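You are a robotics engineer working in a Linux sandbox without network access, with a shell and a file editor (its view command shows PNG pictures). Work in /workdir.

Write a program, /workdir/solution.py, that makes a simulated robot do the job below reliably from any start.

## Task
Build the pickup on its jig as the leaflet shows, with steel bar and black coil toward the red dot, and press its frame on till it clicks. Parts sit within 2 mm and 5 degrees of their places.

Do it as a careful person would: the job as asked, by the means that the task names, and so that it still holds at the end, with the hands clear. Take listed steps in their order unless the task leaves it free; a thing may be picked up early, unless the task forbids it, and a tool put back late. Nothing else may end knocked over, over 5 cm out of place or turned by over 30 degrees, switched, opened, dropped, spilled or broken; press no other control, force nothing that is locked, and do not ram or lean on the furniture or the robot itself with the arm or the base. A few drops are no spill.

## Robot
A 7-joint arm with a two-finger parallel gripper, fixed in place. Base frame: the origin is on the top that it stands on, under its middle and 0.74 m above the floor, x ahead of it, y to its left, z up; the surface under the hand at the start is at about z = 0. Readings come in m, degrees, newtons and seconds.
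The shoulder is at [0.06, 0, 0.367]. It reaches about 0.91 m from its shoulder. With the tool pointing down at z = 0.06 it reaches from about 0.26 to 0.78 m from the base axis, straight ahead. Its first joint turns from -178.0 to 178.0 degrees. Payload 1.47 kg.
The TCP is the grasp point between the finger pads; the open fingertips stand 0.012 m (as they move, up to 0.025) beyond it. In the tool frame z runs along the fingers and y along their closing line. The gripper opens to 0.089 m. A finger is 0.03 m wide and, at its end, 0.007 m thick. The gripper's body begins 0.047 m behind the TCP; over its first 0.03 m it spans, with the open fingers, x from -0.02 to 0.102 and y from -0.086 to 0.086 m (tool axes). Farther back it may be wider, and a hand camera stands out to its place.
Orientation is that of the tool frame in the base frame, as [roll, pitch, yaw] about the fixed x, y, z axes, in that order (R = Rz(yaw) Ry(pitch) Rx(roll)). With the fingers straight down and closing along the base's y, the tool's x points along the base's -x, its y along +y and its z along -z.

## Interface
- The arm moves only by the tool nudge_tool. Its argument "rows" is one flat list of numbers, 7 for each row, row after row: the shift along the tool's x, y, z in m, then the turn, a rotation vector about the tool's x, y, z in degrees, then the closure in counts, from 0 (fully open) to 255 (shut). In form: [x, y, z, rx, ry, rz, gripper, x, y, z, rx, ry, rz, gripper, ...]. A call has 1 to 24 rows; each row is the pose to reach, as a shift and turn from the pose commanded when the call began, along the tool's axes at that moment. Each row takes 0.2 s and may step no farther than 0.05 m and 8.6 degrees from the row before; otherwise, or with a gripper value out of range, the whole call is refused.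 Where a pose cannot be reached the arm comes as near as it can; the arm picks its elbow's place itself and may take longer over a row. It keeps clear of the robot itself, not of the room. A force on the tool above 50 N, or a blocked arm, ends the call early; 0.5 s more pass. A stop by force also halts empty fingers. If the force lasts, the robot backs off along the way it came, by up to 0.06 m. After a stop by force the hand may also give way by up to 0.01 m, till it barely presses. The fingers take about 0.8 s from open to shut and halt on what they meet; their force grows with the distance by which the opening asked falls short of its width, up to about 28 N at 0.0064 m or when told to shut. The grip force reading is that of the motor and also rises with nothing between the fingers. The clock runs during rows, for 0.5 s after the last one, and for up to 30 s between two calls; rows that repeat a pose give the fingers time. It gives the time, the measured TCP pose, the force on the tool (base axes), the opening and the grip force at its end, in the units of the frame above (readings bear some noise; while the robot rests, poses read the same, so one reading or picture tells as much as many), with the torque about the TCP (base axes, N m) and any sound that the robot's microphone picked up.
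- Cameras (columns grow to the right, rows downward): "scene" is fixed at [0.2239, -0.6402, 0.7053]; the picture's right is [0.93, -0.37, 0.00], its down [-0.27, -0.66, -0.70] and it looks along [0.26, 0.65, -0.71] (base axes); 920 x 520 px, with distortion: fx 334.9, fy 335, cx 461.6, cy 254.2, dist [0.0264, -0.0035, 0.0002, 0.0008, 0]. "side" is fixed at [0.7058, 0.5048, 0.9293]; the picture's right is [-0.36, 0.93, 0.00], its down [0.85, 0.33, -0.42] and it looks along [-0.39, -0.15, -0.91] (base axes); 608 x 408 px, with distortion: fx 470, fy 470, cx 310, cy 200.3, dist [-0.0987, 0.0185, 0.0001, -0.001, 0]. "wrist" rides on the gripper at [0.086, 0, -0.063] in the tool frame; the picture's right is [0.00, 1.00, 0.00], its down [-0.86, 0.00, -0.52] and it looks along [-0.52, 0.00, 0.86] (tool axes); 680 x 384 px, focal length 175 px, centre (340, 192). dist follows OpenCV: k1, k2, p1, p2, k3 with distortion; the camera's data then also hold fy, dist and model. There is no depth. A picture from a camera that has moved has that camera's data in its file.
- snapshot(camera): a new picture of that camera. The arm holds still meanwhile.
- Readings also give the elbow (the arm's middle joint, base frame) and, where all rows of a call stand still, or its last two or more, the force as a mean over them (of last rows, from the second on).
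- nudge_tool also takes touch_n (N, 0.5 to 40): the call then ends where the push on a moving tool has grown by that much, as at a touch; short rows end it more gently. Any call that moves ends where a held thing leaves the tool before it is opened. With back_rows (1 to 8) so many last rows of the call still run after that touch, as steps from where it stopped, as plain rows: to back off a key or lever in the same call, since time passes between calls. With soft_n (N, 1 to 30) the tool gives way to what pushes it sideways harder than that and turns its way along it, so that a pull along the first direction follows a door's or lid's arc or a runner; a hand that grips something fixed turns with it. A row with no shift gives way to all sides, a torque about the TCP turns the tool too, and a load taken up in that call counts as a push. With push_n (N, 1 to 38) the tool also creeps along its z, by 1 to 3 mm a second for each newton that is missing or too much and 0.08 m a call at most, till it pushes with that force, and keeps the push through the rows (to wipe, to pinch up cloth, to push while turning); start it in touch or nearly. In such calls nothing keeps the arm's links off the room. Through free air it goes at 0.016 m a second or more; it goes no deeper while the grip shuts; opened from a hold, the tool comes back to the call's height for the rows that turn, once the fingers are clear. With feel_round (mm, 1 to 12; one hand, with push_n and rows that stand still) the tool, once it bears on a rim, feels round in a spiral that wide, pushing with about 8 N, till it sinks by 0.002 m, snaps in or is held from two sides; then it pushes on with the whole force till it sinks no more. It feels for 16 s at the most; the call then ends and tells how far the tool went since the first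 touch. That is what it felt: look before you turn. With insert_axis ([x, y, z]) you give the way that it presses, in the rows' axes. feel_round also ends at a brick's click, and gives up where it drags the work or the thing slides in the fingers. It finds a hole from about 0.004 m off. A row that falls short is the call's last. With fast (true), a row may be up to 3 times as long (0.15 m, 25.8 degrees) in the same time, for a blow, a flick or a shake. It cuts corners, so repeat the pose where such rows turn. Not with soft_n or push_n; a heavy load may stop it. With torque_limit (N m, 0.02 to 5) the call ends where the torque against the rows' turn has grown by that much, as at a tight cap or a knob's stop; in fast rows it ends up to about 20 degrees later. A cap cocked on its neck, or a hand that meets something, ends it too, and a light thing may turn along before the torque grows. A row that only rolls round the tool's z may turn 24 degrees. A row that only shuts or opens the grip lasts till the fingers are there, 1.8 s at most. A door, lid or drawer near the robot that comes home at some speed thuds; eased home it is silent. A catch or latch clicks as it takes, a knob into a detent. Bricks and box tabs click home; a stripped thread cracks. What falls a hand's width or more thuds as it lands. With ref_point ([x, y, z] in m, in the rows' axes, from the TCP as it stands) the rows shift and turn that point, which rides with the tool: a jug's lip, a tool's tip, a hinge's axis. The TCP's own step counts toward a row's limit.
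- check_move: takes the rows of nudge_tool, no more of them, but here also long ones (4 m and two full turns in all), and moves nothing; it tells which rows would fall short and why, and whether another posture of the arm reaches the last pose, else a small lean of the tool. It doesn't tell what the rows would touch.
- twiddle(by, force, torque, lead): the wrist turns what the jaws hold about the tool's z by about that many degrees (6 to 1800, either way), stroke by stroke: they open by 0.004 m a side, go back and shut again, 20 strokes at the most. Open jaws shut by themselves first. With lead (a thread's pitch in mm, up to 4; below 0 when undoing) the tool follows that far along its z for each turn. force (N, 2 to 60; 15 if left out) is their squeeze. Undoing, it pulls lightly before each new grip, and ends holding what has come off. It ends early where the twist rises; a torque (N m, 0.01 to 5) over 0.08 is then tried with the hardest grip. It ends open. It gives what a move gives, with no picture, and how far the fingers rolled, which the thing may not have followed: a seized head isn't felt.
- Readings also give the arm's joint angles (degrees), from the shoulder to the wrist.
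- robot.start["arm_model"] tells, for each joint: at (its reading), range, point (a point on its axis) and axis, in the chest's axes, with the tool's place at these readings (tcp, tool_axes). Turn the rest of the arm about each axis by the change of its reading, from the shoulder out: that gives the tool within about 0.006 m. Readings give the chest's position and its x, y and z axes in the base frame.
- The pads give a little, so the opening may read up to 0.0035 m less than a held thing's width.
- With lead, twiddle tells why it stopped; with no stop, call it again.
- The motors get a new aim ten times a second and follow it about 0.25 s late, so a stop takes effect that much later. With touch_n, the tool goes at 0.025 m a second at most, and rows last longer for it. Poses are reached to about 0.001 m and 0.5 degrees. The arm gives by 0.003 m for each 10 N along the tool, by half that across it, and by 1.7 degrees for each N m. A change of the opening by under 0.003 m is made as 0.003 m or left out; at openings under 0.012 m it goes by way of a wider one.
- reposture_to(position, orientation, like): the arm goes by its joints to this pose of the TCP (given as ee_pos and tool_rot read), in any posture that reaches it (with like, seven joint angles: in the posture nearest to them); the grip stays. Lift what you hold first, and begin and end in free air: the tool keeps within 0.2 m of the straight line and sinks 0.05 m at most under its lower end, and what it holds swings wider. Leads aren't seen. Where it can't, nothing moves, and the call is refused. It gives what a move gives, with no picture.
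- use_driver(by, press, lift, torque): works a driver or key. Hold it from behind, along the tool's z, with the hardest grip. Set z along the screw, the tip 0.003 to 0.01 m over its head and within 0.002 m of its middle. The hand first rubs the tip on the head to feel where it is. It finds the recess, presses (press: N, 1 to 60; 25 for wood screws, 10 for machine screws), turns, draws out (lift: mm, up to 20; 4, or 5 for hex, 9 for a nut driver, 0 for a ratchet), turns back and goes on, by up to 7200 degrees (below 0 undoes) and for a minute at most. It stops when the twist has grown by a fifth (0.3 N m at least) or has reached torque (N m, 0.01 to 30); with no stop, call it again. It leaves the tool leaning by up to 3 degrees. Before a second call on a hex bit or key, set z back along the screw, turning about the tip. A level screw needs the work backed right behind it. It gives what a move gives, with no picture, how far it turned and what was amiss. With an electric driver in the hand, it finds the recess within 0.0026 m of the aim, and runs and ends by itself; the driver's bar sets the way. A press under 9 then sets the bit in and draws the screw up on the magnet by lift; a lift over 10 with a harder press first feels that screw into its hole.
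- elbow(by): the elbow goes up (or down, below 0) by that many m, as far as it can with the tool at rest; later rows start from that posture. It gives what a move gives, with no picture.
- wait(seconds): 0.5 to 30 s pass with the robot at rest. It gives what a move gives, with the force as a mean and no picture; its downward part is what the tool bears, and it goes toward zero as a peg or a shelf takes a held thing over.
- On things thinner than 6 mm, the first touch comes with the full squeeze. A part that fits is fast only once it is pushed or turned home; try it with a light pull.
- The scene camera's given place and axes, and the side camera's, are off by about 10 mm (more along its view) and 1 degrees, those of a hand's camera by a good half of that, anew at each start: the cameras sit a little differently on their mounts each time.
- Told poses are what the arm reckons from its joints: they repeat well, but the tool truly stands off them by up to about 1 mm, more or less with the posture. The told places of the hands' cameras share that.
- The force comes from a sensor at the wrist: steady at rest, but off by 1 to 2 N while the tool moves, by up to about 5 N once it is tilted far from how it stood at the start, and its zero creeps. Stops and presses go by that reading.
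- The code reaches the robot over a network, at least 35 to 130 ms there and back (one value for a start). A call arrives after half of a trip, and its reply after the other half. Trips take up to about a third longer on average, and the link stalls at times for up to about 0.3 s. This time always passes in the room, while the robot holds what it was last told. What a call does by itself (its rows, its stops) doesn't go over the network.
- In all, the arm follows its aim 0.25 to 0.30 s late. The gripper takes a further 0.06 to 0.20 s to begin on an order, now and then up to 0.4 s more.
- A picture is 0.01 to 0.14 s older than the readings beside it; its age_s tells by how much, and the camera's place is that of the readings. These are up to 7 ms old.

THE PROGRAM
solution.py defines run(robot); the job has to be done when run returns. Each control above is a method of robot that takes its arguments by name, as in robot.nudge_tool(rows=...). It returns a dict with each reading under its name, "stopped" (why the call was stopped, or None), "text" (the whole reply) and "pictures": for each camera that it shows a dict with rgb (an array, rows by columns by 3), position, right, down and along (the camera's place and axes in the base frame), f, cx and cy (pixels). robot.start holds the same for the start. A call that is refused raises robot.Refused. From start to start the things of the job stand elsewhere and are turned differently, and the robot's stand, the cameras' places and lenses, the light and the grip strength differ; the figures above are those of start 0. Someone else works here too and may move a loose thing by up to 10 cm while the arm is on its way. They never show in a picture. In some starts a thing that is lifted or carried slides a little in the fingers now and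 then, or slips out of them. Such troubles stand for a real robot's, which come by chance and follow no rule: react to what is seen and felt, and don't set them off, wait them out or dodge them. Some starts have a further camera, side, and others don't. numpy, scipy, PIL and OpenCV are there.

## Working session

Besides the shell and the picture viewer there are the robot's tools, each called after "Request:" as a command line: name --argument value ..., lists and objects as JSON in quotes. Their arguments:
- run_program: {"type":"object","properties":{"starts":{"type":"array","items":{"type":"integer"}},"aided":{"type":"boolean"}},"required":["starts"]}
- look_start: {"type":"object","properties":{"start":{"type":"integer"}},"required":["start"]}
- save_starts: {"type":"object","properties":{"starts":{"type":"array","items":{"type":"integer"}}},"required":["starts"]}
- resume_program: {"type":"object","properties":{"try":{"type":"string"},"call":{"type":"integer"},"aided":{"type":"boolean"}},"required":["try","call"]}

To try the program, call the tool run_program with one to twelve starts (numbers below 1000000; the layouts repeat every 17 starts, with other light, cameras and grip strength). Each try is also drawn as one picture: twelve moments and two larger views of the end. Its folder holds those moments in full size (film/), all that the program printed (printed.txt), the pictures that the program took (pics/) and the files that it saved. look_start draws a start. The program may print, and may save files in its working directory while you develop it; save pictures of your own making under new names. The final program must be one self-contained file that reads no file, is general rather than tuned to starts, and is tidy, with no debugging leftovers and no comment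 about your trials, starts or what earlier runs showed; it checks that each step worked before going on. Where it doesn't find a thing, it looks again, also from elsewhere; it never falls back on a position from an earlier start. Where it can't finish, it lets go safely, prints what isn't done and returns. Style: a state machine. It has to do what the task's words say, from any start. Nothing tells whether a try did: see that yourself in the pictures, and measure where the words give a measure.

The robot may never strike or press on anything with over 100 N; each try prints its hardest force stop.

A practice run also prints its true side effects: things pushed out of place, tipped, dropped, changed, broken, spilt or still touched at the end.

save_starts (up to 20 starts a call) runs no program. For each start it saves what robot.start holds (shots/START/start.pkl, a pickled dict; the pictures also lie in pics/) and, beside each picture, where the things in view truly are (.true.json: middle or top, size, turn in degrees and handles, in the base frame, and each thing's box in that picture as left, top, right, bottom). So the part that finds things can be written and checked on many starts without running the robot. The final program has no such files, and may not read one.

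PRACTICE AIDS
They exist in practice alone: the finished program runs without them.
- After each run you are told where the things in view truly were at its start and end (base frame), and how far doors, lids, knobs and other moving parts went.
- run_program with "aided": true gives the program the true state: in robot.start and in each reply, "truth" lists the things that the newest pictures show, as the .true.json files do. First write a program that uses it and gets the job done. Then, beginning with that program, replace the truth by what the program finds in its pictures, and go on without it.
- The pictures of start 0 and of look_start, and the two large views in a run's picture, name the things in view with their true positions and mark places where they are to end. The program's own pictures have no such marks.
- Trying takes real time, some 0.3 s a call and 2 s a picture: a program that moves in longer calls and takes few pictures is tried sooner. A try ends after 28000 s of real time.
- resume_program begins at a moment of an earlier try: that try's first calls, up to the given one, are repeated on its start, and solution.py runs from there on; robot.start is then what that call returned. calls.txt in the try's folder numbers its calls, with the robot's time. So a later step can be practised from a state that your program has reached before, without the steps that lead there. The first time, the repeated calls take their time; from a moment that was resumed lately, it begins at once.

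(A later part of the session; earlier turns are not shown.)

```bash
cd /workdir && cat src/d_search.py
```

```text
# ---------------------------------------------------------------- searching in pictures

class EdgeMap:
    """The edges of a view that known bodies don't explain.

    Each pixel holds the edge's normal as a complex number of twice its angle, so that the edge's
    polarity drops out, and a weight: 0 where the view tells nothing, and less for what is far off.
    """

    def __init__(self, view, known=(), furniture=None):
        self.view, self.eye = view, view.camera[:3, 3]
        image = 12 * view.image ** 0.6
        image = 2 * image - image.mean(2, keepdims=True)
        normals = ((cv2.Sobel(image, -1, 1, 0) + 1j * cv2.Sobel(image, -1, 0, 1)) ** 2).sum(2) / 64
        power = np.abs(normals)
        ridges = cv2.morphologyEx(np.sqrt(power), cv2.MORPH_TOPHAT, np.ones((7, 7))) ** 2
        normals *= ridges / (cv2.dilate(ridges, np.ones((3, 3))) + 30 + 6 * np.median(power)) / (power + 1e-6)
        self.fine = np.dstack([normals.real, normals.imag, np.ones_like(power)])
        self.weigh(self.usable(known, furniture))

    def weigh(self, weight):
        self.fine *= weight[..., None]
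        self.coarse = cv2.GaussianBlur(self.fine, (0, 0), 1.3) * np.float32([2.2, 2.2, 1.0])

    def usable(self, known, furniture):
        view, (rows, columns) = self.view, self.view.rgb.shape[:2]
        pixels = np.dstack(np.meshgrid(np.arange(1.5, columns, 4), np.arange(1.5, rows, 4)))
        ground = view.on_level(pixels.reshape(-1, 2), 0.0)
        weight = view.shows(ground) / (1 + (norm(ground - self.eye, axis=1) / (self.eye[2] + 90)) ** 4)
        if furniture is not None:
            weight *= ~furniture.grown(5).hide(ground, self.eye)
        weight = cv2.resize(weight.reshape(pixels.shape[:2]).astype(np.float32), (columns, rows))
        for body in known:
            edges = view.visible_edges(body, known)
            ends = apply(view.pose_of(body), edges[:, :1] + np.array([[-3.5], [3.5]]) * edges[:, 1:2])
            cv2.polylines(weight, list(np.round(view.project(ends)).astype(np.int32)), False, 0.0, 2)
        return weight

    def blank(self, boxes):
        """Leaves out all that these boxes cover."""
        weight = np.ones(self.fine.shape[:2], np.float32)
        for corners in boxes.grown(2.0).corners():
            if apply(inv(self.view.camera), corners)[:, 2].min() > 15:
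                cv2.fillConvexPoly(weight, cv2.convexHull(np.round(self.view.project(corners)).astype(np.int32)), 0.0)
        self.weigh(weight)

    def response(self, edges, poses, layers):
        """For a shape at each pose: how well its edges are borne out, and the weight of that, by edge sample."""
        points, directions, first, second = edges.astype(np.float32).transpose(1, 2, 0)
        local = (inv(self.view.camera) @ poses).astype(np.float32)
        eye = -np.einsum("nji,nj->ni", local[:, :3, :3], local[:, :3, 3])
        facing = np.maximum(*(eye @ face - (points * face).sum(0) for face in (first, second)))
        x, y, z = (local[:, :3, :3] @ points + local[:, :3, 3:]).transpose(1, 0, 2)
        dx, dy, dz = (local[:, :3, :3] @ directions).transpose(1, 0, 2)
        z = np.maximum(z, 1.0)
        x, y = x / z, y / z
        dx, dy = dx - x * dz, dy - y * dz
        column, row = self.view.middle.astype(np.float32)
        focal = np.float32(self.view.focal)
        real, imag, weight = cv2.remap(layers, column + focal * x, row + focal * y, cv2.INTER_LINEAR).transpose(2, 0, 1)
        agreement = (real * (dy * dy - dx * dx) - imag * 2 * dx * dy) / (dx * dx + dy * dy + 1e-6)
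        seen = facing > 0.12 * norm(eye, axis=1, keepdims=True)
        return np.minimum(agreement, weight) * seen, weight * seen

    def sightings(self, count, area, random):
        """Pairs of pixels that lie along unexplained edges over an area, the clearer edges more often."""
        normals = self.coarse[..., 0] + 1j * self.coarse[..., 1]
        rows, columns = np.nonzero(np.abs(normals) > 0.25 * self.coarse[..., 2] + 0.02)
        pixels, normals = np.c_[columns, rows].astype(float), normals[rows, columns]
        odds = np.abs(normals) ** 2 * area(self.view.on_level(pixels, 15.0))
        picks = np.repeat(np.arange(len(odds)), random.poisson(odds * count / max(odds.sum(), 20)))
        along = 1j * np.sqrt(normals[picks] / np.abs(normals[picks]))
        return pixels[picks], pixels[picks] + np.c_[along.real, along.imag]


def support(edges, poses, maps, fine=False):
    """How well the pictures bear out a shape's edges at each pose: about 0 for none and 1 for all of them."""
    found, sought = np.zeros((2, len(poses), len(edges)), np.float32)
    for edge_map in maps:
        agreement, weight = edge_map.response(edges, poses, edge_map.fine if fine else edge_map.coarse)
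        found += agreement
        sought += weight
    return found.sum(1) / (np.maximum(sought, 0.35 * sought.max(1, keepdims=True)) + 0.1).sum(1)


class Relief:
    """The heights of the known things over the mat, in cells of 1 mm."""

    CORNER = np.array([-300, -900])

    def __init__(self, boxes):
        self.heights = np.zeros((1800, 1300), np.float32)
        for corners in sorted(boxes.corners(), key=lambda corners: corners[:, 2].max()):
            hull = cv2.convexHull(np.round(corners[:, :2] - self.CORNER).astype(np.int32))
            cv2.fillConvexPoly(self.heights, hull, float(corners[:, 2].max()))

    def under(self, points):
        cells = np.clip(np.round(points[..., :2] - self.CORNER).astype(int), 0, (1299, 1799))
        return self.heights[cells[..., 1], cells[..., 0]]


def roll_of(pose):
    """How a part lies: upright (0), on a side (90 or -90) or on its top (180)."""
    return 90 * round(np.degrees(np.arctan2(pose[2, 1], pose[2, 2])) / 90)


def footing(part, roll):
    """The middle of the face that a part lies on, as a pose in its frame, and its size as it lies."""
    corners = apply(turn(x=roll), part.shape.boxes.corners().reshape(-1, 3))
    low, high = corners.min(0), corners.max(0)
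    size = part.shape.size if roll % 180 == 0 else high - low
    return turn(x=-roll) @ shift(0, (low[1] + high[1]) / 2, low[2]), size


class Lie:
    """A part on one of its faces. Its states are rows of x, y, lift over what bears it, roll, pitch and heading."""

    SLOPES = np.array(list(itertools.product(range(-40, 41, 10), range(-36, 37, 6))), np.float32)

    def __init__(self, part, roll, relief):
        foot, self.size = footing(part, roll)
        self.part, self.relief, self.from_foot = part, relief, inv(foot)
        corners = part.shape.boxes.at(self.from_foot).corners()
        self.sole = np.concatenate([
            outline(*(high - low)[:2] / 2, low[2], spacing=5)[:, 0] + (*(low + high)[:2] / 2, 0)
            for low, high in zip(corners.min(1), corners.max(1)) if min((high - low)[:2]) > 4])

    def footprints(self, states):
        """The poses of the face that it lies on, and the points of its underside, at a height of 0."""
        poses = np.tile(np.eye(4), (len(states), 1, 1))
        poses[:, :3, :3] = Rotation.from_euler("xyz", states[:, 3:], degrees=True).as_matrix()
        poses[:, :2, 3] = states[:, :2]
        return poses, self.sole @ poses[:, :3, :3].transpose(0, 2, 1) + poses[:, None, :3, 3]

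    def poses(self, states):
        poses, points = self.footprints(states)
        poses[:, 2, 3] = (self.relief.under(points) - points[..., 2]).max(1) + states[:, 2]
        return poses @ self.from_foot

    def tipped(self, states):
        """Level states, each tipped so that its middle comes to rest as low as it can."""
        heights = self.relief.under(self.footprints(states)[1]) - self.sole[:, 2].astype(np.float32)
        uneven = np.ptp(heights + self.sole[:, 2], axis=1) > 1
        rises = (np.tan(np.radians(self.SLOPES)) @ (self.sole[:, 1::-1] * (1, -1)).T).astype(np.float32)
        middles = np.array([(heights[uneven] - rise).max(1) for rise in rises])
        states[uneven, 3:5] = self.SLOPES[(middles + 0.01 * norm(self.SLOPES, axis=1, keepdims=True)).argmin(0)]
        return states

    def guesses(self, maps, area, count, random):
        """States that put one of the long upper edges on an edge in a picture."""
        length, breadth, height = self.size
        states = []
        for edge_map in maps:
            pixels, further = edge_map.sightings(count / len(maps), area, random)
            view, draws = edge_map.view, random.uniform(-1, 1, (3, len(pixels)))
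            level = self.relief.under(view.on_level(pixels, 15.0)) + height + 20 * np.maximum(draws[0], 0)
            points = view.on_level(pixels, level)
            along = unit(view.on_level(further, level) - points)
            points += (along.T * draws[1] * length / 2 + np.cross(UP, along).T * np.sign(draws[2]) * breadth / 2).T
            headings = np.degrees(np.arctan2(along[:, 1], along[:, 0])) + 180 * random.integers(2, size=len(pixels))
            states.append(np.c_[points[:, :2], np.zeros((len(points), 3)), headings])
        return self.tipped(np.concatenate(states))

    def climb(self, states, maps, random):
        """Improves each state by ever smaller random steps. Gives the states and their support."""
        edges = self.part.shape.edges
        edges = edges[::1 + len(edges) // 110]
        for scale in (1.0, 1.0, 0.8, 0.6, 0.5, 0.4, 0.3, 0.25, 0.2):
            steps = random.normal(size=(len(states), 36, 6)) * scale * (4, 1.6, 2, 10, 5, 4)
            steps *= random.random(steps.shape) < 0.55
            steps[:, 0] = 0
            slide = (steps[..., 0] + 1j * steps[..., 1]) * np.exp(1j * np.radians(states[:, 5:]))
            steps[..., 0], steps[..., 1] = slide.real, slide.imag
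            trials = (states[:, None] + steps).reshape(-1, 6)
            trials[:, 3:5] = trials[:, 3:5].clip(-48, 48)
            scores = support(edges, self.poses(trials), maps, fine=scale < 0.45) - 0.008 * np.abs(trials[:, 2])
            best = scores.reshape(len(states), -1).argmax(1) + 36 * np.arange(len(states))
            states, scores = trials[best], scores[best]
        return states, scores


def distinct(states, scores, count, spacing):
    """The best states that lie apart from each other."""
    kept = []
    for index in np.argsort(-scores)[:1500]:
        apart = states[kept] - states[index]
        if np.all(norm(apart[:, :2], axis=1) + np.abs(wrap(2 * apart[:, 5])) / 4 > spacing):
            kept.append(index)
            if len(kept) == count:
                break
    return kept


def shades(points, views, screens):
    """The middle red level at the points, for each near view that shows most of them."""
    levels = []
    for view in views:
        eye = view.camera[:3, 3]
        seen = view.shows(points) & ~screens.hide(points, eye) & (norm(points - eye, axis=1) < 1.7 * eye[2])
        if seen.mean() > 0.5:
            levels.append(np.median(sample(view.image, view.project(points[seen])[None])[0, :, 0]))
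    return np.array(levels)


class Search:
    """A search for loose parts in some views of the bench."""

    def __init__(self, bench, views, area):
        self.bench, self.views, self.area = bench, views, area
        self.furniture = bench.furniture()
        self.maps = [EdgeMap(view, bench.fixtures(), self.furniture) for view in views]
        self.known = [body.boxes for body in bench.fixtures()]
        self.random = np.random.default_rng(len(views))
        for body in bench.loose.values():
            self.settle(body)

    def settle(self, body):
        self.known.append(body.boxes)
        for edge_map in self.maps:
            edge_map.blank(body.boxes)

    def merit(self, part, pose, score):
        """Above 0 if the part may be there: its edges' support, less for a tone that it shouldn't show."""
        foot, (length, breadth, height) = footing(part, roll_of(pose))
        points = apply(pose @ foot, outline(length / 2 - 4, breadth / 2 - 1.6, height, spacing=2)[:, 0])
        levels = shades(points, self.views, Boxes.joined([*self.known, self.furniture]).grown(-1)) / self.bench.wood
        extremes = np.array([levels.min(), levels.max()]) if len(levels) else np.array([0.6, 0.6])
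        return score / part.clarity - 0.45 - 1.2 * np.abs(extremes - extremes.clip(*np.transpose(part.tones))).sum()

    def candidates(self, part):
        """Likely poses of a part, as pairs of merit and body, the best first."""
        relief, found = Relief(Boxes.joined(self.known)), []
        edges = part.shape.edges[::1 + len(part.shape.edges) // 50]
        for roll in part.lies:
            lie = Lie(part, roll, relief)
            states = lie.guesses(self.maps, self.area, 6000, self.random)
            if not len(states):
                continue
            states = states[distinct(states, support(edges, lie.poses(states), self.maps), 18, 7)]
            states, scores = lie.climb(states, self.maps, self.random)
            kept = distinct(states, scores, 7, 12)
            for score, pose in zip(scores[kept], lie.poses(states[kept])):
                body = Body(part.shape, pose)
                merit = self.merit(part, pose, score) - 0.03 * (roll != 0)
                if merit > 0 and body.boxes.clearance(self.furniture, 1) > -3:
                    found.append((merit, body))
        return sorted(found, key=lambda entry: -entry[0])[:8]

    def examine(self, part, guesses):
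        """Fits a part closely from each guess, every way round. Gives the best merit and its body."""
        turns = [turn()] + [HALF_TURN] * (not part.reversible)
        turns += [way @ turn(x=180) for way in turns if 180 in part.lies]
        middle, fits = shift(z=part.shape.size[2] / 2), []
        for guess, way in itertools.product(guesses, turns):
            body = Body(part.shape, guess @ middle @ way @ inv(middle), (2, 2, 2, 6, 4, 4))
            adjust([body], self.views, self.bench.bodies(without=part), reaches=(3, 2, 1.5, 1.2))
            score = support(part.shape.edges, body.pose[None], self.maps, fine=True)[0]
            fits.append((self.merit(part, body.pose, score), body))
        return max(fits, key=lambda fit: fit[0], default=(0.0, None))

    def bedded(self, part, pose):
        """A measured pose, made level if it is about that of the part lying flat on what is under it."""
        if 180 not in part.lies and roll_of(pose) % 360 >= 180:
            pose = pose @ shift(z=part.shape.size[2]) @ turn(x=180)
        lie = Lie(part, roll_of(pose), Relief(Boxes.joined(self.known)))
        centre = (pose @ shift(z=part.shape.size[2] / 2))[:3, 3]
        state = np.array([[*centre[:2], 0, 0, 0, heading_of(pose)]])
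        level = lie.poses(state)[0]
        level[:2, 3] += (centre - apply(level, (0, 0, part.shape.size[2] / 2)))[:2]
        corners = part.shape.boxes.corners().reshape(-1, 3)
        doubt = 4.0 if np.ptp(lie.relief.under(lie.footprints(state)[1])) < 1 else 2.2
        return level if np.abs(apply(level, corners) - apply(pose, corners))[:, 2].max() < doubt else pose

    def find(self, parts):
        """The bodies of as many of the parts as are found. Large ones go first, since their rims look like bars."""
        found = {}
        for group in ([part for part in parts if part.shape.size[1] > 30], parts, parts):
            group = [part for part in group if part not in found]
            for part, body in zip(group, best_choice([self.candidates(part) for part in group])[1]):
                if body:
                    found[part] = body
                    self.settle(body)
        return found


def best_choice(options, taken=()):
    """The greatest sum of merits, with one body or None from each list, such that no two bodies overlap."""
    if not options:
        return 0.0, []
    best, ceiling = (-1.0, []), sum(entries[0][0] for entries in options[1:] if entries)
    for merit, body in [*options[0], (0.0, None)]:
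        if merit + ceiling > best[0] and not (body and any(overlap(body, other) for other in taken)):
            total, rest = best_choice(options[1:], (*taken, body) if body else taken)
            best = max(best, (merit + total, [body, *rest]), key=lambda entry: entry[0])
    return best


def overlap(first, second):
    """Whether two bodies stand in each other's place, seen from above."""
    columns = [Boxes(body.centre[None] * (1, 1, 0), turn(z=heading_of(body.pose))[None, :3, :3],
                     np.array([[body.shape.size[0] / 2, body.shape.size[1] / 2, 20.0]])) for body in (first, second)]
    return columns[0].clearance(columns[1], 1) < 0.5


def clear_share(body, views, maps, others, edges_of=None):
    """The mean agreement of the pictures with a body's visible edges; edges_of may pick among them."""
    found = sought = 0.0
    for view, edge_map in zip(views, maps):
        edges = view.visible_edges(body, [body, *others])
        edges = edges_of(edges, view) if edges_of else edges
        if len(edges):
            agreement, weight = edge_map.response(edges, view.pose_of(body)[None], edge_map.fine)
            found, sought = found + agreement.sum(), sought + weight.sum()
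    return found / (sought + 3)


def colour_share(part, body, under, views):
    """How much of a part's top looks unlike what it covers: the magnet and the steel bar are grey on brass,
    and the face plate is evenly brown on a cream and a black coil."""
    length, breadth, height = part.shape.size
    top = apply(body.pose, outline(length / 2 - 4, max(breadth / 2 - 3, 2), height)[:, 0])
    colours = [sample(view.image, view.project(top)[None])[0, view.shows(top, under)] for view in views]
    if part is FACE_PLATE:
        reds = [np.log(colour[:, 0] + 1) for colour in colours if len(colour)]
        alike = [np.abs(red - np.median(red)) < 0.4 for red in reds]
    else:
        alike = [blue > 0.5 * red for red, _, blue in map(np.transpose, colours)]
    return sum(map(np.sum, alike)) / (sum(map(len, alike)) + 3)


def presence(part, body, under, views):
    """About 1 if the views show a part on the bodies under it, and about 0 or less if they don't.

    Its own edges count where those bodies don't explain them, and the edges that it should hide count against it.
    Parts that share most edges with their neighbours are also told by their colour.
    """
    own = clear_share(body, views, [EdgeMap(view, under) for view in views], under) / part.clarity
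    cover, base = body.boxes.grown(-1), under[-1]
    hidden = clear_share(base, views, [EdgeMap(view) for view in views], under,
                         lambda edges, view: edges[cover.hide(apply(base.pose, edges[:, 0]), view.camera[:3, 3])])
    colour = colour_share(part, body, under, views) if part in (MAGNET, KEEPER, FACE_PLATE) else 0.0
    return max(own - 2 * hidden, 2 * colour - 1)


def find_in_hand(part, pose, view):
    """The body of a held part, which may have slid and turned between the pads, and how clearly it shows.

    One view tells little of the distance, so a slide is taken to be downward where that fits as well.
    """
    pivot, maps = shift(*apply(pose, (0, 0, part.shape.size[2] / 2))), [EdgeMap(view)]
    odds = np.array((0.1, 0.1, 0.03, 0.03, 0.015, 0.03))
    slides = np.array(list(itertools.product(range(-6, 7, 2), [0], range(13), [0], range(-32, 33, 4), [0])))
    poses = np.array([pivot @ from_step(slide) @ inv(pivot) @ pose for slide in slides])
    scores = support(part.shape.edges, view.tool @ poses, maps) / part.clarity - norm(slides * odds, axis=1)
    fits = []
    for guess in (pose, *poses[np.argsort(-scores)[:6]]):
        body = Body(part.shape, guess, (0.5, 0.5, 1.5, 2, 2, 0.7), held=True)
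        adjust([body], [view], reaches=(2, 1.5, 1.2, 1.2))
        score = clear_share(body, [view], maps, ()) / part.clarity
        fits.append((score - norm(odds * to_step(inv(pivot) @ body.pose @ inv(pose) @ pivot)), score, body))
    _, score, body = max(fits, key=lambda fit: fit[0])
    return body, score


def red_spots(view):
    """The middles of the patches that could be the jig's red dot, the reddest first."""
    image = cv2.GaussianBlur(view.image, (0, 0), 0.7)
    redness, spots = image[..., 0] / (image[..., 1:].max(2) + 1) * (image[..., 0] > 50), []
    for least in (2.9, 2.3, 1.85, 1.5):
        _, _, stats, middles = cv2.connectedComponentsWithStats((redness > least).astype(np.uint8))
        middle, right, below = (view.on_level(middles + step, 20.0) for step in ((0, 0), (1, 0), (0, 1)))
        areas = stats[:, cv2.CC_STAT_AREA] * norm(np.cross(right - middle, below - middle), axis=1)
        spots += [spot for spot in middle[(areas > 110) & (areas < 500) & (norm(middle, axis=1) < 950)]
                  if all(norm(spot - known) > 4 for known in spots)]
    return spots


def find_jig(view):
    """The jig's pose from its red dot and the edges around it, or None."""
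    poses = np.array([shift(x, y) @ turn(z=heading) @ shift(y=36)
                      for x, y, _ in red_spots(view) for heading in range(0, 360, 2)])
    if not len(poses):
        return None
    edges = np.concatenate([JIG.edges, *(moved(RACK.edges[::4], x) for x in RACK_PLACES)])
    scores = support(edges, poses, [EdgeMap(view)])
    return poses[scores.argmax()] if scores.max() > 0.15 else None


def fit_jig(guess, views):
    """The jig's pose and the camera's mount that fit views from several sides, and the share of edges found.

    The camera is first shifted in the hand till the sightings of the red dot come together.
    """
    dot = apply(guess, (0, -36, 20))
    matrix, vector = [np.eye(5) / 8], [np.zeros(5)]
    for view in views:
        for spot in [spot for spot in red_spots(view) if norm(spot - dot) < 45][:1]:
            ray = spot - view.camera[:3, 3]
            slide = (np.eye(3) - np.outer(ray / ray[2], UP)) @ view.camera[:3, :3]
            matrix.append(np.c_[np.eye(2), -slide[:2]] * 200 / norm(ray))
            vector.append((spot - dot)[:2] * 200 / norm(ray))
    x, y, *offset = np.linalg.lstsq(np.concatenate(matrix), np.concatenate(vector), rcond=None)[0]
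    for view in views:
        view.mount = view.mount @ shift(*offset)
    return refit_jig(shift(x, y) @ guess, views, (8, 6, 4, 3, 3, 2, 1.5, 1.2))


def refit_jig(pose, views, reaches):
    jig = Body(JIG, pose, (10, 10, 0, 0, 0, 3))
    share, = adjust([jig], views, reaches=reaches, mount_slack=(6, 6, 6, 0.7, 0.7, 0.7))
    return jig.pose, views[0].mount, share


def find_leaflet(frame, views):
    """The pose of the leaflet's sheet, which leans back from a line behind the jig, or None."""
    maps = [EdgeMap(view) for view in views]
    foot = straight((-210, 0, 0), (210, 0, 0), 8)
    sides = [straight((x, 0, 0), (x, 200, 0), 8) for x in (-210, 210)]
    poses = np.array([frame @ shift(0, y) @ turn(x=63, z=yaw) for y in range(130, 300, 3) for yaw in range(-14, 15)])
    poses = poses[np.argsort(-support(drawn(foot[8:-8]), poses, maps))[:25]]
    poses = np.array([pose @ shift(x) for pose in poses for x in range(-120, 121, 3)])
    scores = support(drawn(foot, *sides), poses, maps)
    return poses[scores.argmax()] if scores.max() > 0.2 else None
```

```bash
cd /workdir && cat src/a_geometry.py src/b_shapes.py
```

```text
"""Builds a humbucker pickup on its jig with a seven-joint arm and its wrist camera.

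Lengths are in mm, angles in degrees, and poses are 4 x 4 matrices. The bench
frame is the jig's: x along the jig, y away from its red dot, z up from the mat.
"""
import itertools
from contextlib import suppress
from dataclasses import dataclass
from functools import cache

import cv2
import numpy as np
from numpy.linalg import inv, norm
from scipy.spatial.transform import Rotation


# ---------------------------------------------------------------- geometry

def shift(x=0.0, y=0.0, z=0.0):
    pose = np.eye(4)
    pose[:3, 3] = x, y, z
    return pose


def turn(x=0.0, y=0.0, z=0.0):
    """A turn about the fixed x, y and z axes, in that order."""
    pose = np.eye(4)
    pose[:3, :3] = Rotation.from_euler("xyz", [x, y, z], degrees=True).as_matrix()
    return pose


HALF_TURN = turn(z=180)


def from_step(step):
    """The pose of six numbers: a shift and a rotation vector."""
    pose = shift(*step[:3])
    pose[:3, :3] = Rotation.from_rotvec(step[3:], degrees=True).as_matrix()
    return pose


def to_step(pose):
    return np.r_[pose[:3, 3], Rotation.from_matrix(pose[:3, :3]).as_rotvec(degrees=True)]


def placed(pose, position):
    pose = pose.copy()
    pose[:3, 3] = position
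    return pose


def apply(pose, points):
    return np.asarray(points, float) @ pose[:3, :3].T + pose[:3, 3]


def unit(vectors):
    return vectors / (norm(vectors, axis=-1, keepdims=True) + 1e-12)


def wrap(angle):
    return (angle + 180.0) % 360.0 - 180.0


def heading_of(pose):
    return np.degrees(np.arctan2(pose[1, 0], pose[0, 0]))


def tilt_of(pose):
    """The angle between the pose's z axis and the vertical."""
    return np.degrees(np.arccos(np.clip(pose[2, 2], -1.0, 1.0)))


def downward(position, heading, pitch=0.0):
    """A tool pose with the fingers down and the camera toward heading; pitch raises the camera."""
    return shift(*position) @ turn(x=180, z=heading) @ turn(y=pitch)


class Boxes:
    """A set of turned boxes."""

    SIGNS = np.array(list(itertools.product((-1.0, 1.0), repeat=3)))

    def __init__(self, centres, axes, halves):
        self.centres, self.axes, self.halves = centres, axes, halves

    @classmethod
    def spanning(cls, *spans):
        """Upright boxes, each given as (x0, x1, y0, y1, z0, z1)."""
        spans = np.array(spans, float).reshape(-1, 3, 2)
        return cls(spans.mean(2), np.tile(np.eye(3), (len(spans), 1, 1)), np.ptp(spans, axis=2) / 2)

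    @classmethod
    def joined(cls, sets):
        sets = [cls.spanning(), *sets]
        return cls(*(np.concatenate([getattr(s, key) for s in sets]) for key in ("centres", "axes", "halves")))

    def __getitem__(self, index):
        return Boxes(self.centres[index], self.axes[index], self.halves[index])

    def at(self, pose):
        return Boxes(apply(pose, self.centres), pose[:3, :3] @ self.axes, self.halves)

    def grown(self, margin):
        return Boxes(self.centres, self.axes, np.maximum(self.halves + margin, 0.01))

    def corners(self):
        return self.centres[:, None] + (self.SIGNS * self.halves[:, None]) @ self.axes.transpose(0, 2, 1)

    def hide(self, points, eye):
        """Whether a box lies between each point and the eye."""
        start = (points[None] - self.centres[:, None]) @ self.axes
        along = (eye - points)[None] @ self.axes + 1e-9
        low, high = (-self.halves[:, None] - start) / along, (self.halves[:, None] - start) / along
        enter, leave = np.minimum(low, high).max(2), np.maximum(low, high).min(2)
        return ((leave > np.maximum(enter, 0.0)) & (enter < 1.0)).any(0)

    def clearance(self, other, enough=30.0):
        """A lower bound of the distance to another set, by separating axes; below 0 if they overlap."""
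        apart = other.centres[None] - self.centres[:, None]
        reach = norm(self.halves, axis=1)[:, None] + norm(other.halves, axis=1)[None]
        i, j = np.nonzero(norm(apart, axis=2) < reach + enough)
        if not len(i):
            return enough
        mine, theirs = self.axes[i].transpose(0, 2, 1), other.axes[j].transpose(0, 2, 1)
        crossed = np.cross(mine[:, :, None], theirs[:, None]).reshape(-1, 9, 3)
        lines = np.concatenate([mine, theirs, unit(crossed)], axis=1)
        gaps = (np.abs(lines @ apart[i, j][..., None]) - np.abs(lines @ self.axes[i]) @ self.halves[i][..., None]
                - np.abs(lines @ other.axes[j]) @ other.halves[j][..., None])[..., 0]
        gaps[:, 6:][norm(crossed, axis=2) < 1e-3] = -np.inf
        return min(enough, gaps.max(1).min())


# ---------------------------------------------------------------- the things on the bench

UP = np.array([0.0, 0.0, 1.0])


def straight(start, end, spacing=3.0):
    """Samples of a straight edge, each a point and the edge's direction."""
    start, end = np.array(start, float), np.array(end, float)
    count = max(1, round(norm(end - start) / spacing))
    share = (np.arange(count) + 0.5)[:, None] / count
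    return np.stack([start + share * (end - start), np.tile(unit(end - start), (count, 1))], axis=1)


def curved(x, y, z, radius, start=0.0, end=360.0):
    count = max(1, round(abs(end - start) / 360 * max(8, 2.5 * radius)))
    angles = np.radians(start + (end - start) * (np.arange(count) + 0.5) / count)
    outward = np.c_[np.cos(angles), np.sin(angles), np.zeros(count)]
    return np.stack([[x, y, z] + radius * outward, np.cross(UP, outward)], axis=1)


def outline(x, y, z, radii=(0.0, 0.0), spacing=3.0):
    """A rectangle of half sizes x and y, anticlockwise, rounded by radii at its -x and +x ends."""
    back, front = (max(radius, 0.8) for radius in radii)
    runs = [straight((back - x, -y, z), (x - front, -y, z), spacing),
            straight((x - front, y, z), (back - x, y, z), spacing)]
    for side, radius, rounded in ((-1, back, radii[0]), (1, front, radii[1])):
        if y - radius > 1:
            runs.append(straight((side * x, side * (radius - y), z), (side * x, side * (y - radius), z),
                                 min(spacing, y / 2)))
        if rounded:
            first = 90 - 90 * side
            runs.append(curved(side * (x - radius), side * (y - radius), z, radius, first, first + 90))
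            runs.append(curved(side * (x - radius), side * (radius - y), z, radius, first - 90, first))
    return np.concatenate(runs)


def between_faces(samples, first, second):
    """Edge samples with the normals of the two faces that meet there."""
    faces = [np.broadcast_to(face, (len(samples), 3))[:, None] for face in (first, second)]
    return np.concatenate([samples, *faces], axis=1)


def drawn(*samples):
    """Edges that lie in an upward face."""
    return between_faces(np.concatenate(samples), UP, UP)


def rim(samples, face=UP):
    """Edges between a level face and the walls around it."""
    return between_faces(samples, face, np.cross(samples[:, 1], UP))


def prism(x, y, bottom, top, radii=(0.0, 0.0), spacing=3.0):
    edges = [rim(outline(x, y, top, radii, spacing)), rim(outline(x, y, bottom, radii, spacing), -UP)]
    if not any(radii):
        edges += [between_faces(straight((i * x, j * y, bottom + 1), (i * x, j * y, top - 1), min(spacing, 2.0)),
                                (i, 0, 0), (0, j, 0)) for i in (-1, 1) for j in (-1, 1)]
    return np.concatenate(edges)


def moved(edges, x=0.0, y=0.0):
    edges = edges.copy()
    edges[:, 0] += x, y, 0.0
    return edges


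def overturned(edges, height):
    """The same edges on the underside of a thing of that height."""
    edges = edges * (1, 1, -1)
    edges[:, 0, 2] += height
    return edges


@dataclass(eq=False)
class Shape:
    """A thing's visible edges and the boxes that fill it, from the middle of its underside."""
    size: tuple
    edges: np.ndarray
    boxes: Boxes


def jig_shape():
    marks = [curved(0, -36, 20, 8.9)] + [curved(x, y, 20, 3.6) for x in (-62, 62) for y in (-37, 37)]
    edges = [prism(74.65, 49.65, 0.9, 19.1, spacing=6), rim(outline(33.75, 15.6, 30.85)), drawn(*marks)]
    return Shape((150, 100, 32), np.concatenate(edges),
                 Boxes.spanning((-75, 75, -50, 50, 0, 20), (-34, 34, -16, 16, 20, 32)))


def rack_shape():
    edges = [prism(50, 125, 0, 6, spacing=6)]
    edges += [moved(prism(2.5, 120, 6, 16, spacing=6), x) for x in (-24, 24)]
    return Shape((100, 250, 16), np.concatenate(edges),
                 Boxes.spanning((-50, 50, -125, 125, 0, 6), (-26.5, -21.5, -120, 120, 6, 16),
                                (21.5, 26.5, -120, 120, 6, 16)))


def baseplate_shape():
    edges = [rim(outline(36.5, 21, 8.1, (3, 3))), rim(outline(34, 18.6, 10.6, (2, 2), spacing=6))]
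    for side in (-1, 1):
        edges.append(drawn(straight((side * 43.5, -5, 1.6), (side * 43.5, 5, 1.6), 2),
                           *(straight((side * 38, y, 1.6), (side * 42.5, y, 1.6), 1.5) for y in (-6, 6))))
        edges.append(moved(rim(outline(1.2, 4.5, 12.8)), side * 31.2))
    posts = [(x - 1, x + 1, y - 1, y + 1, 10, 27) for x in (-20, 20) for y in (-9.5, 9.5)]
    return Shape((73, 42, 10), np.concatenate(edges),
                 Boxes.spanning((-36.5, 36.5, -21, 21, 6, 10), (-43.5, -35, -6, 6, 0, 2), (35, 43.5, -6, 6, 0, 2),
                                (-32.4, -30, -4.5, 4.5, 10, 12.8), (30, 32.4, -4.5, 4.5, 10, 12.8), *posts))


def magnet_shape():
    return Shape((58, 10, 6), prism(29, 5, 0.4, 5.8), Boxes.spanning((-29, 29, -5, 5, 0, 6)))


def bar_shape():
    halves = np.concatenate([moved(prism(12.55, 3.8, 0.3, 6), x) for x in (-16.55, 16.55)])
    halves = halves[(np.abs(halves[:, 0, :2]) > (4.1, 2.0)).any(1)]
    top = np.concatenate([drawn(curved(-20, 0, 6, 1.4), curved(20, 0, 6, 1.4)),
                          rim(straight((3, 1.6, 6), (-3, 1.6, 6), 2)), rim(straight((-3, -1.6, 6), (3, -1.6, 6), 2))])
    return Shape((58, 7.5, 6), np.concatenate([halves, top, overturned(top, 6)]),
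                 Boxes.spanning((-29, 29, -3.75, 3.75, 0, 6)))


def coil_shape(poles):
    """A coil whose pole pieces reach up to that height; its +x end is the round one."""
    holes = drawn(curved(-20, 0, 11, 1.4), curved(20, 0, 11, 1.4))
    winding = np.concatenate([straight((-27, 8.9, z), (24, 8.9, z)) for z in (1.7, 9.4)])
    screws = [straight((x + side, 0, 11.6), (x + side, 0, poles), 1.3) for x in range(-25, 26, 10) for side in (-2, 2)]
    flank = between_faces(np.concatenate([winding, *(screws if poles > 12 else ())]), (0, 0.2, 0), (0, 0.2, 0))
    edges = [prism(33.6, 9.2, 0.7, 11, (5, 9.2)), holes, overturned(holes, 11), flank, flank * (1, -1, 1),
             drawn(*(curved(x, 0, poles, 2.15) for x in range(-25, 26, 10)))]
    return Shape((64, 18.4, 11), np.concatenate(edges),
                 Boxes.spanning((-32.3, 32.3, -9.2, 9.2, 0, 11), (-27, 27, -0.9, 0.9, 10, poles + 0.5)))


def plate_shape():
    holes = drawn(*(curved(x, -9.5, 2.9, 2.5) for x in range(-25, 26, 10)))
    return Shape((68, 37, 3), np.concatenate([prism(33.9, 18.5, 0.2, 2.9), holes, overturned(holes, 3)]),
                 Boxes.spanning((-34, 34, -18.5, 18.5, 0, 3)))


def frame_shape():
    edges = [rim(outline(36.5, 21.1, 24, (3.4, 3.4))), drawn(outline(31.3, 15.8, 24, (2, 2))),
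             rim(outline(36.5, 21.1, 0.3, (3.4, 3.4), spacing=6), -UP),
             overturned(drawn(outline(34.3, 18.9, 0, (2, 2), spacing=6)), 0)]
    return Shape((73, 42, 24), np.concatenate(edges),
                 Boxes.spanning((-36.5, 36.5, -21, -16, 0, 24), (-36.5, 36.5, 16, 21, 0, 24),
                                (-36.5, -31.5, -21, 21, 0, 24), (31.5, 36.5, -21, 21, 0, 24)))


@dataclass(eq=False)
class Part:
    """A part of the pickup.

    seat is its place from the baseplate's underside, entry the height over it at which it hangs free, and
    proud how far it stands up till it is pressed. grips are those that leave room at the seat: the axis that
    the fingers close along, how far their middle lies from the part's, and their tips' height over its
    underside. lies are the rolls at which it can rest and looks different. clarity is the usual support of its
    edges, and tones are the ranges of its darkest and its brightest look, as shares of the jig's wood.
    """
    name: str
    shape: Shape
    seat: tuple
    entry: float
    grips: tuple
    lies: tuple
    clarity: float
    tones: tuple = ((0, 2), (0, 2))
    reversible: bool = True
    proud: float = 0.0


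PALE, DARK, BLACK, STEEL = ((0.75, 2), (0, 2)), ((0, 0.45), (0, 0.52)), ((0, 0.5), (0, 0.75)), ((0.3, 0.7), (0.5, 2))
BASEPLATE = Part("baseplate", baseplate_shape(), (0, 0, 0), 14, (("y", 0, 3), ("y", -8, 3), ("y", 8, 3)), (0,), 0.40)
MAGNET = Part("magnet", magnet_shape(), (0, 0, 10.5), 20, (("y", 0, 2),), (0, 90), 0.48, DARK)
SPACER = Part("spacer", bar_shape(), (0, 9.5, 10.5), 20, (("x", 12, 1.3),), (0, 90), 0.40, PALE)
KEEPER = Part("steel bar", bar_shape(), (0, -9.5, 10.5), 20, (("x", -12, 1.3),), (0, 90), 0.38, STEEL)
CREAM_COIL = Part("cream coil", coil_shape(11), (0, 9.5, 16.5), 14, (("x", 7, 2),), (0, 90, 180), 0.38, PALE,
                  reversible=False)
BLACK_COIL = Part("black coil", coil_shape(14.3), (0, -9.5, 16.5), 14, (("x", -7.5, 2),), (0, 90, 180), 0.29, BLACK,
                  reversible=False)
FACE_PLATE = Part("face plate", plate_shape(), (0, 0, 27.5), 9, (("x", 0, -4), ("x", 0, 0)), (0,), 0.42,
                  reversible=False)
FRAME = Part("frame", frame_shape(), (0, 0, 8.5), 27, (("y", 0, 12), ("y", -8, 12), ("y", 8, 12), ("x", 0, 12)),
             (0, 90, 180), 0.48, proud=1.3)
STEPS = (BASEPLATE, MAGNET, SPACER, KEEPER, CREAM_COIL, BLACK_COIL, FACE_PLATE, FRAME)
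BASEPLATE_HEIGHT = 25.2
JIG, RACK = jig_shape(), rack_shape()
RACK_PLACES = (-170, 170)


@cache
def stack_shape(parts):
    """These parts together, each in its seat."""
    edges = [part.shape.edges.copy() for part in parts]
    for part, own in zip(parts, edges):
        own[:, 0] += part.seat
    return Shape(BASEPLATE.shape.size, np.concatenate(edges),
                 Boxes.joined(part.shape.boxes.at(shift(*part.seat)) for part in parts))


def covers(upper, lower):
    """Whether one part lies over the middle of another in the stack."""
    if FRAME in (upper, lower):
        return upper is FRAME and lower is not FRAME
    return upper.seat[2] > lower.seat[2] and abs(upper.seat[1] - lower.seat[1]) < 12
```

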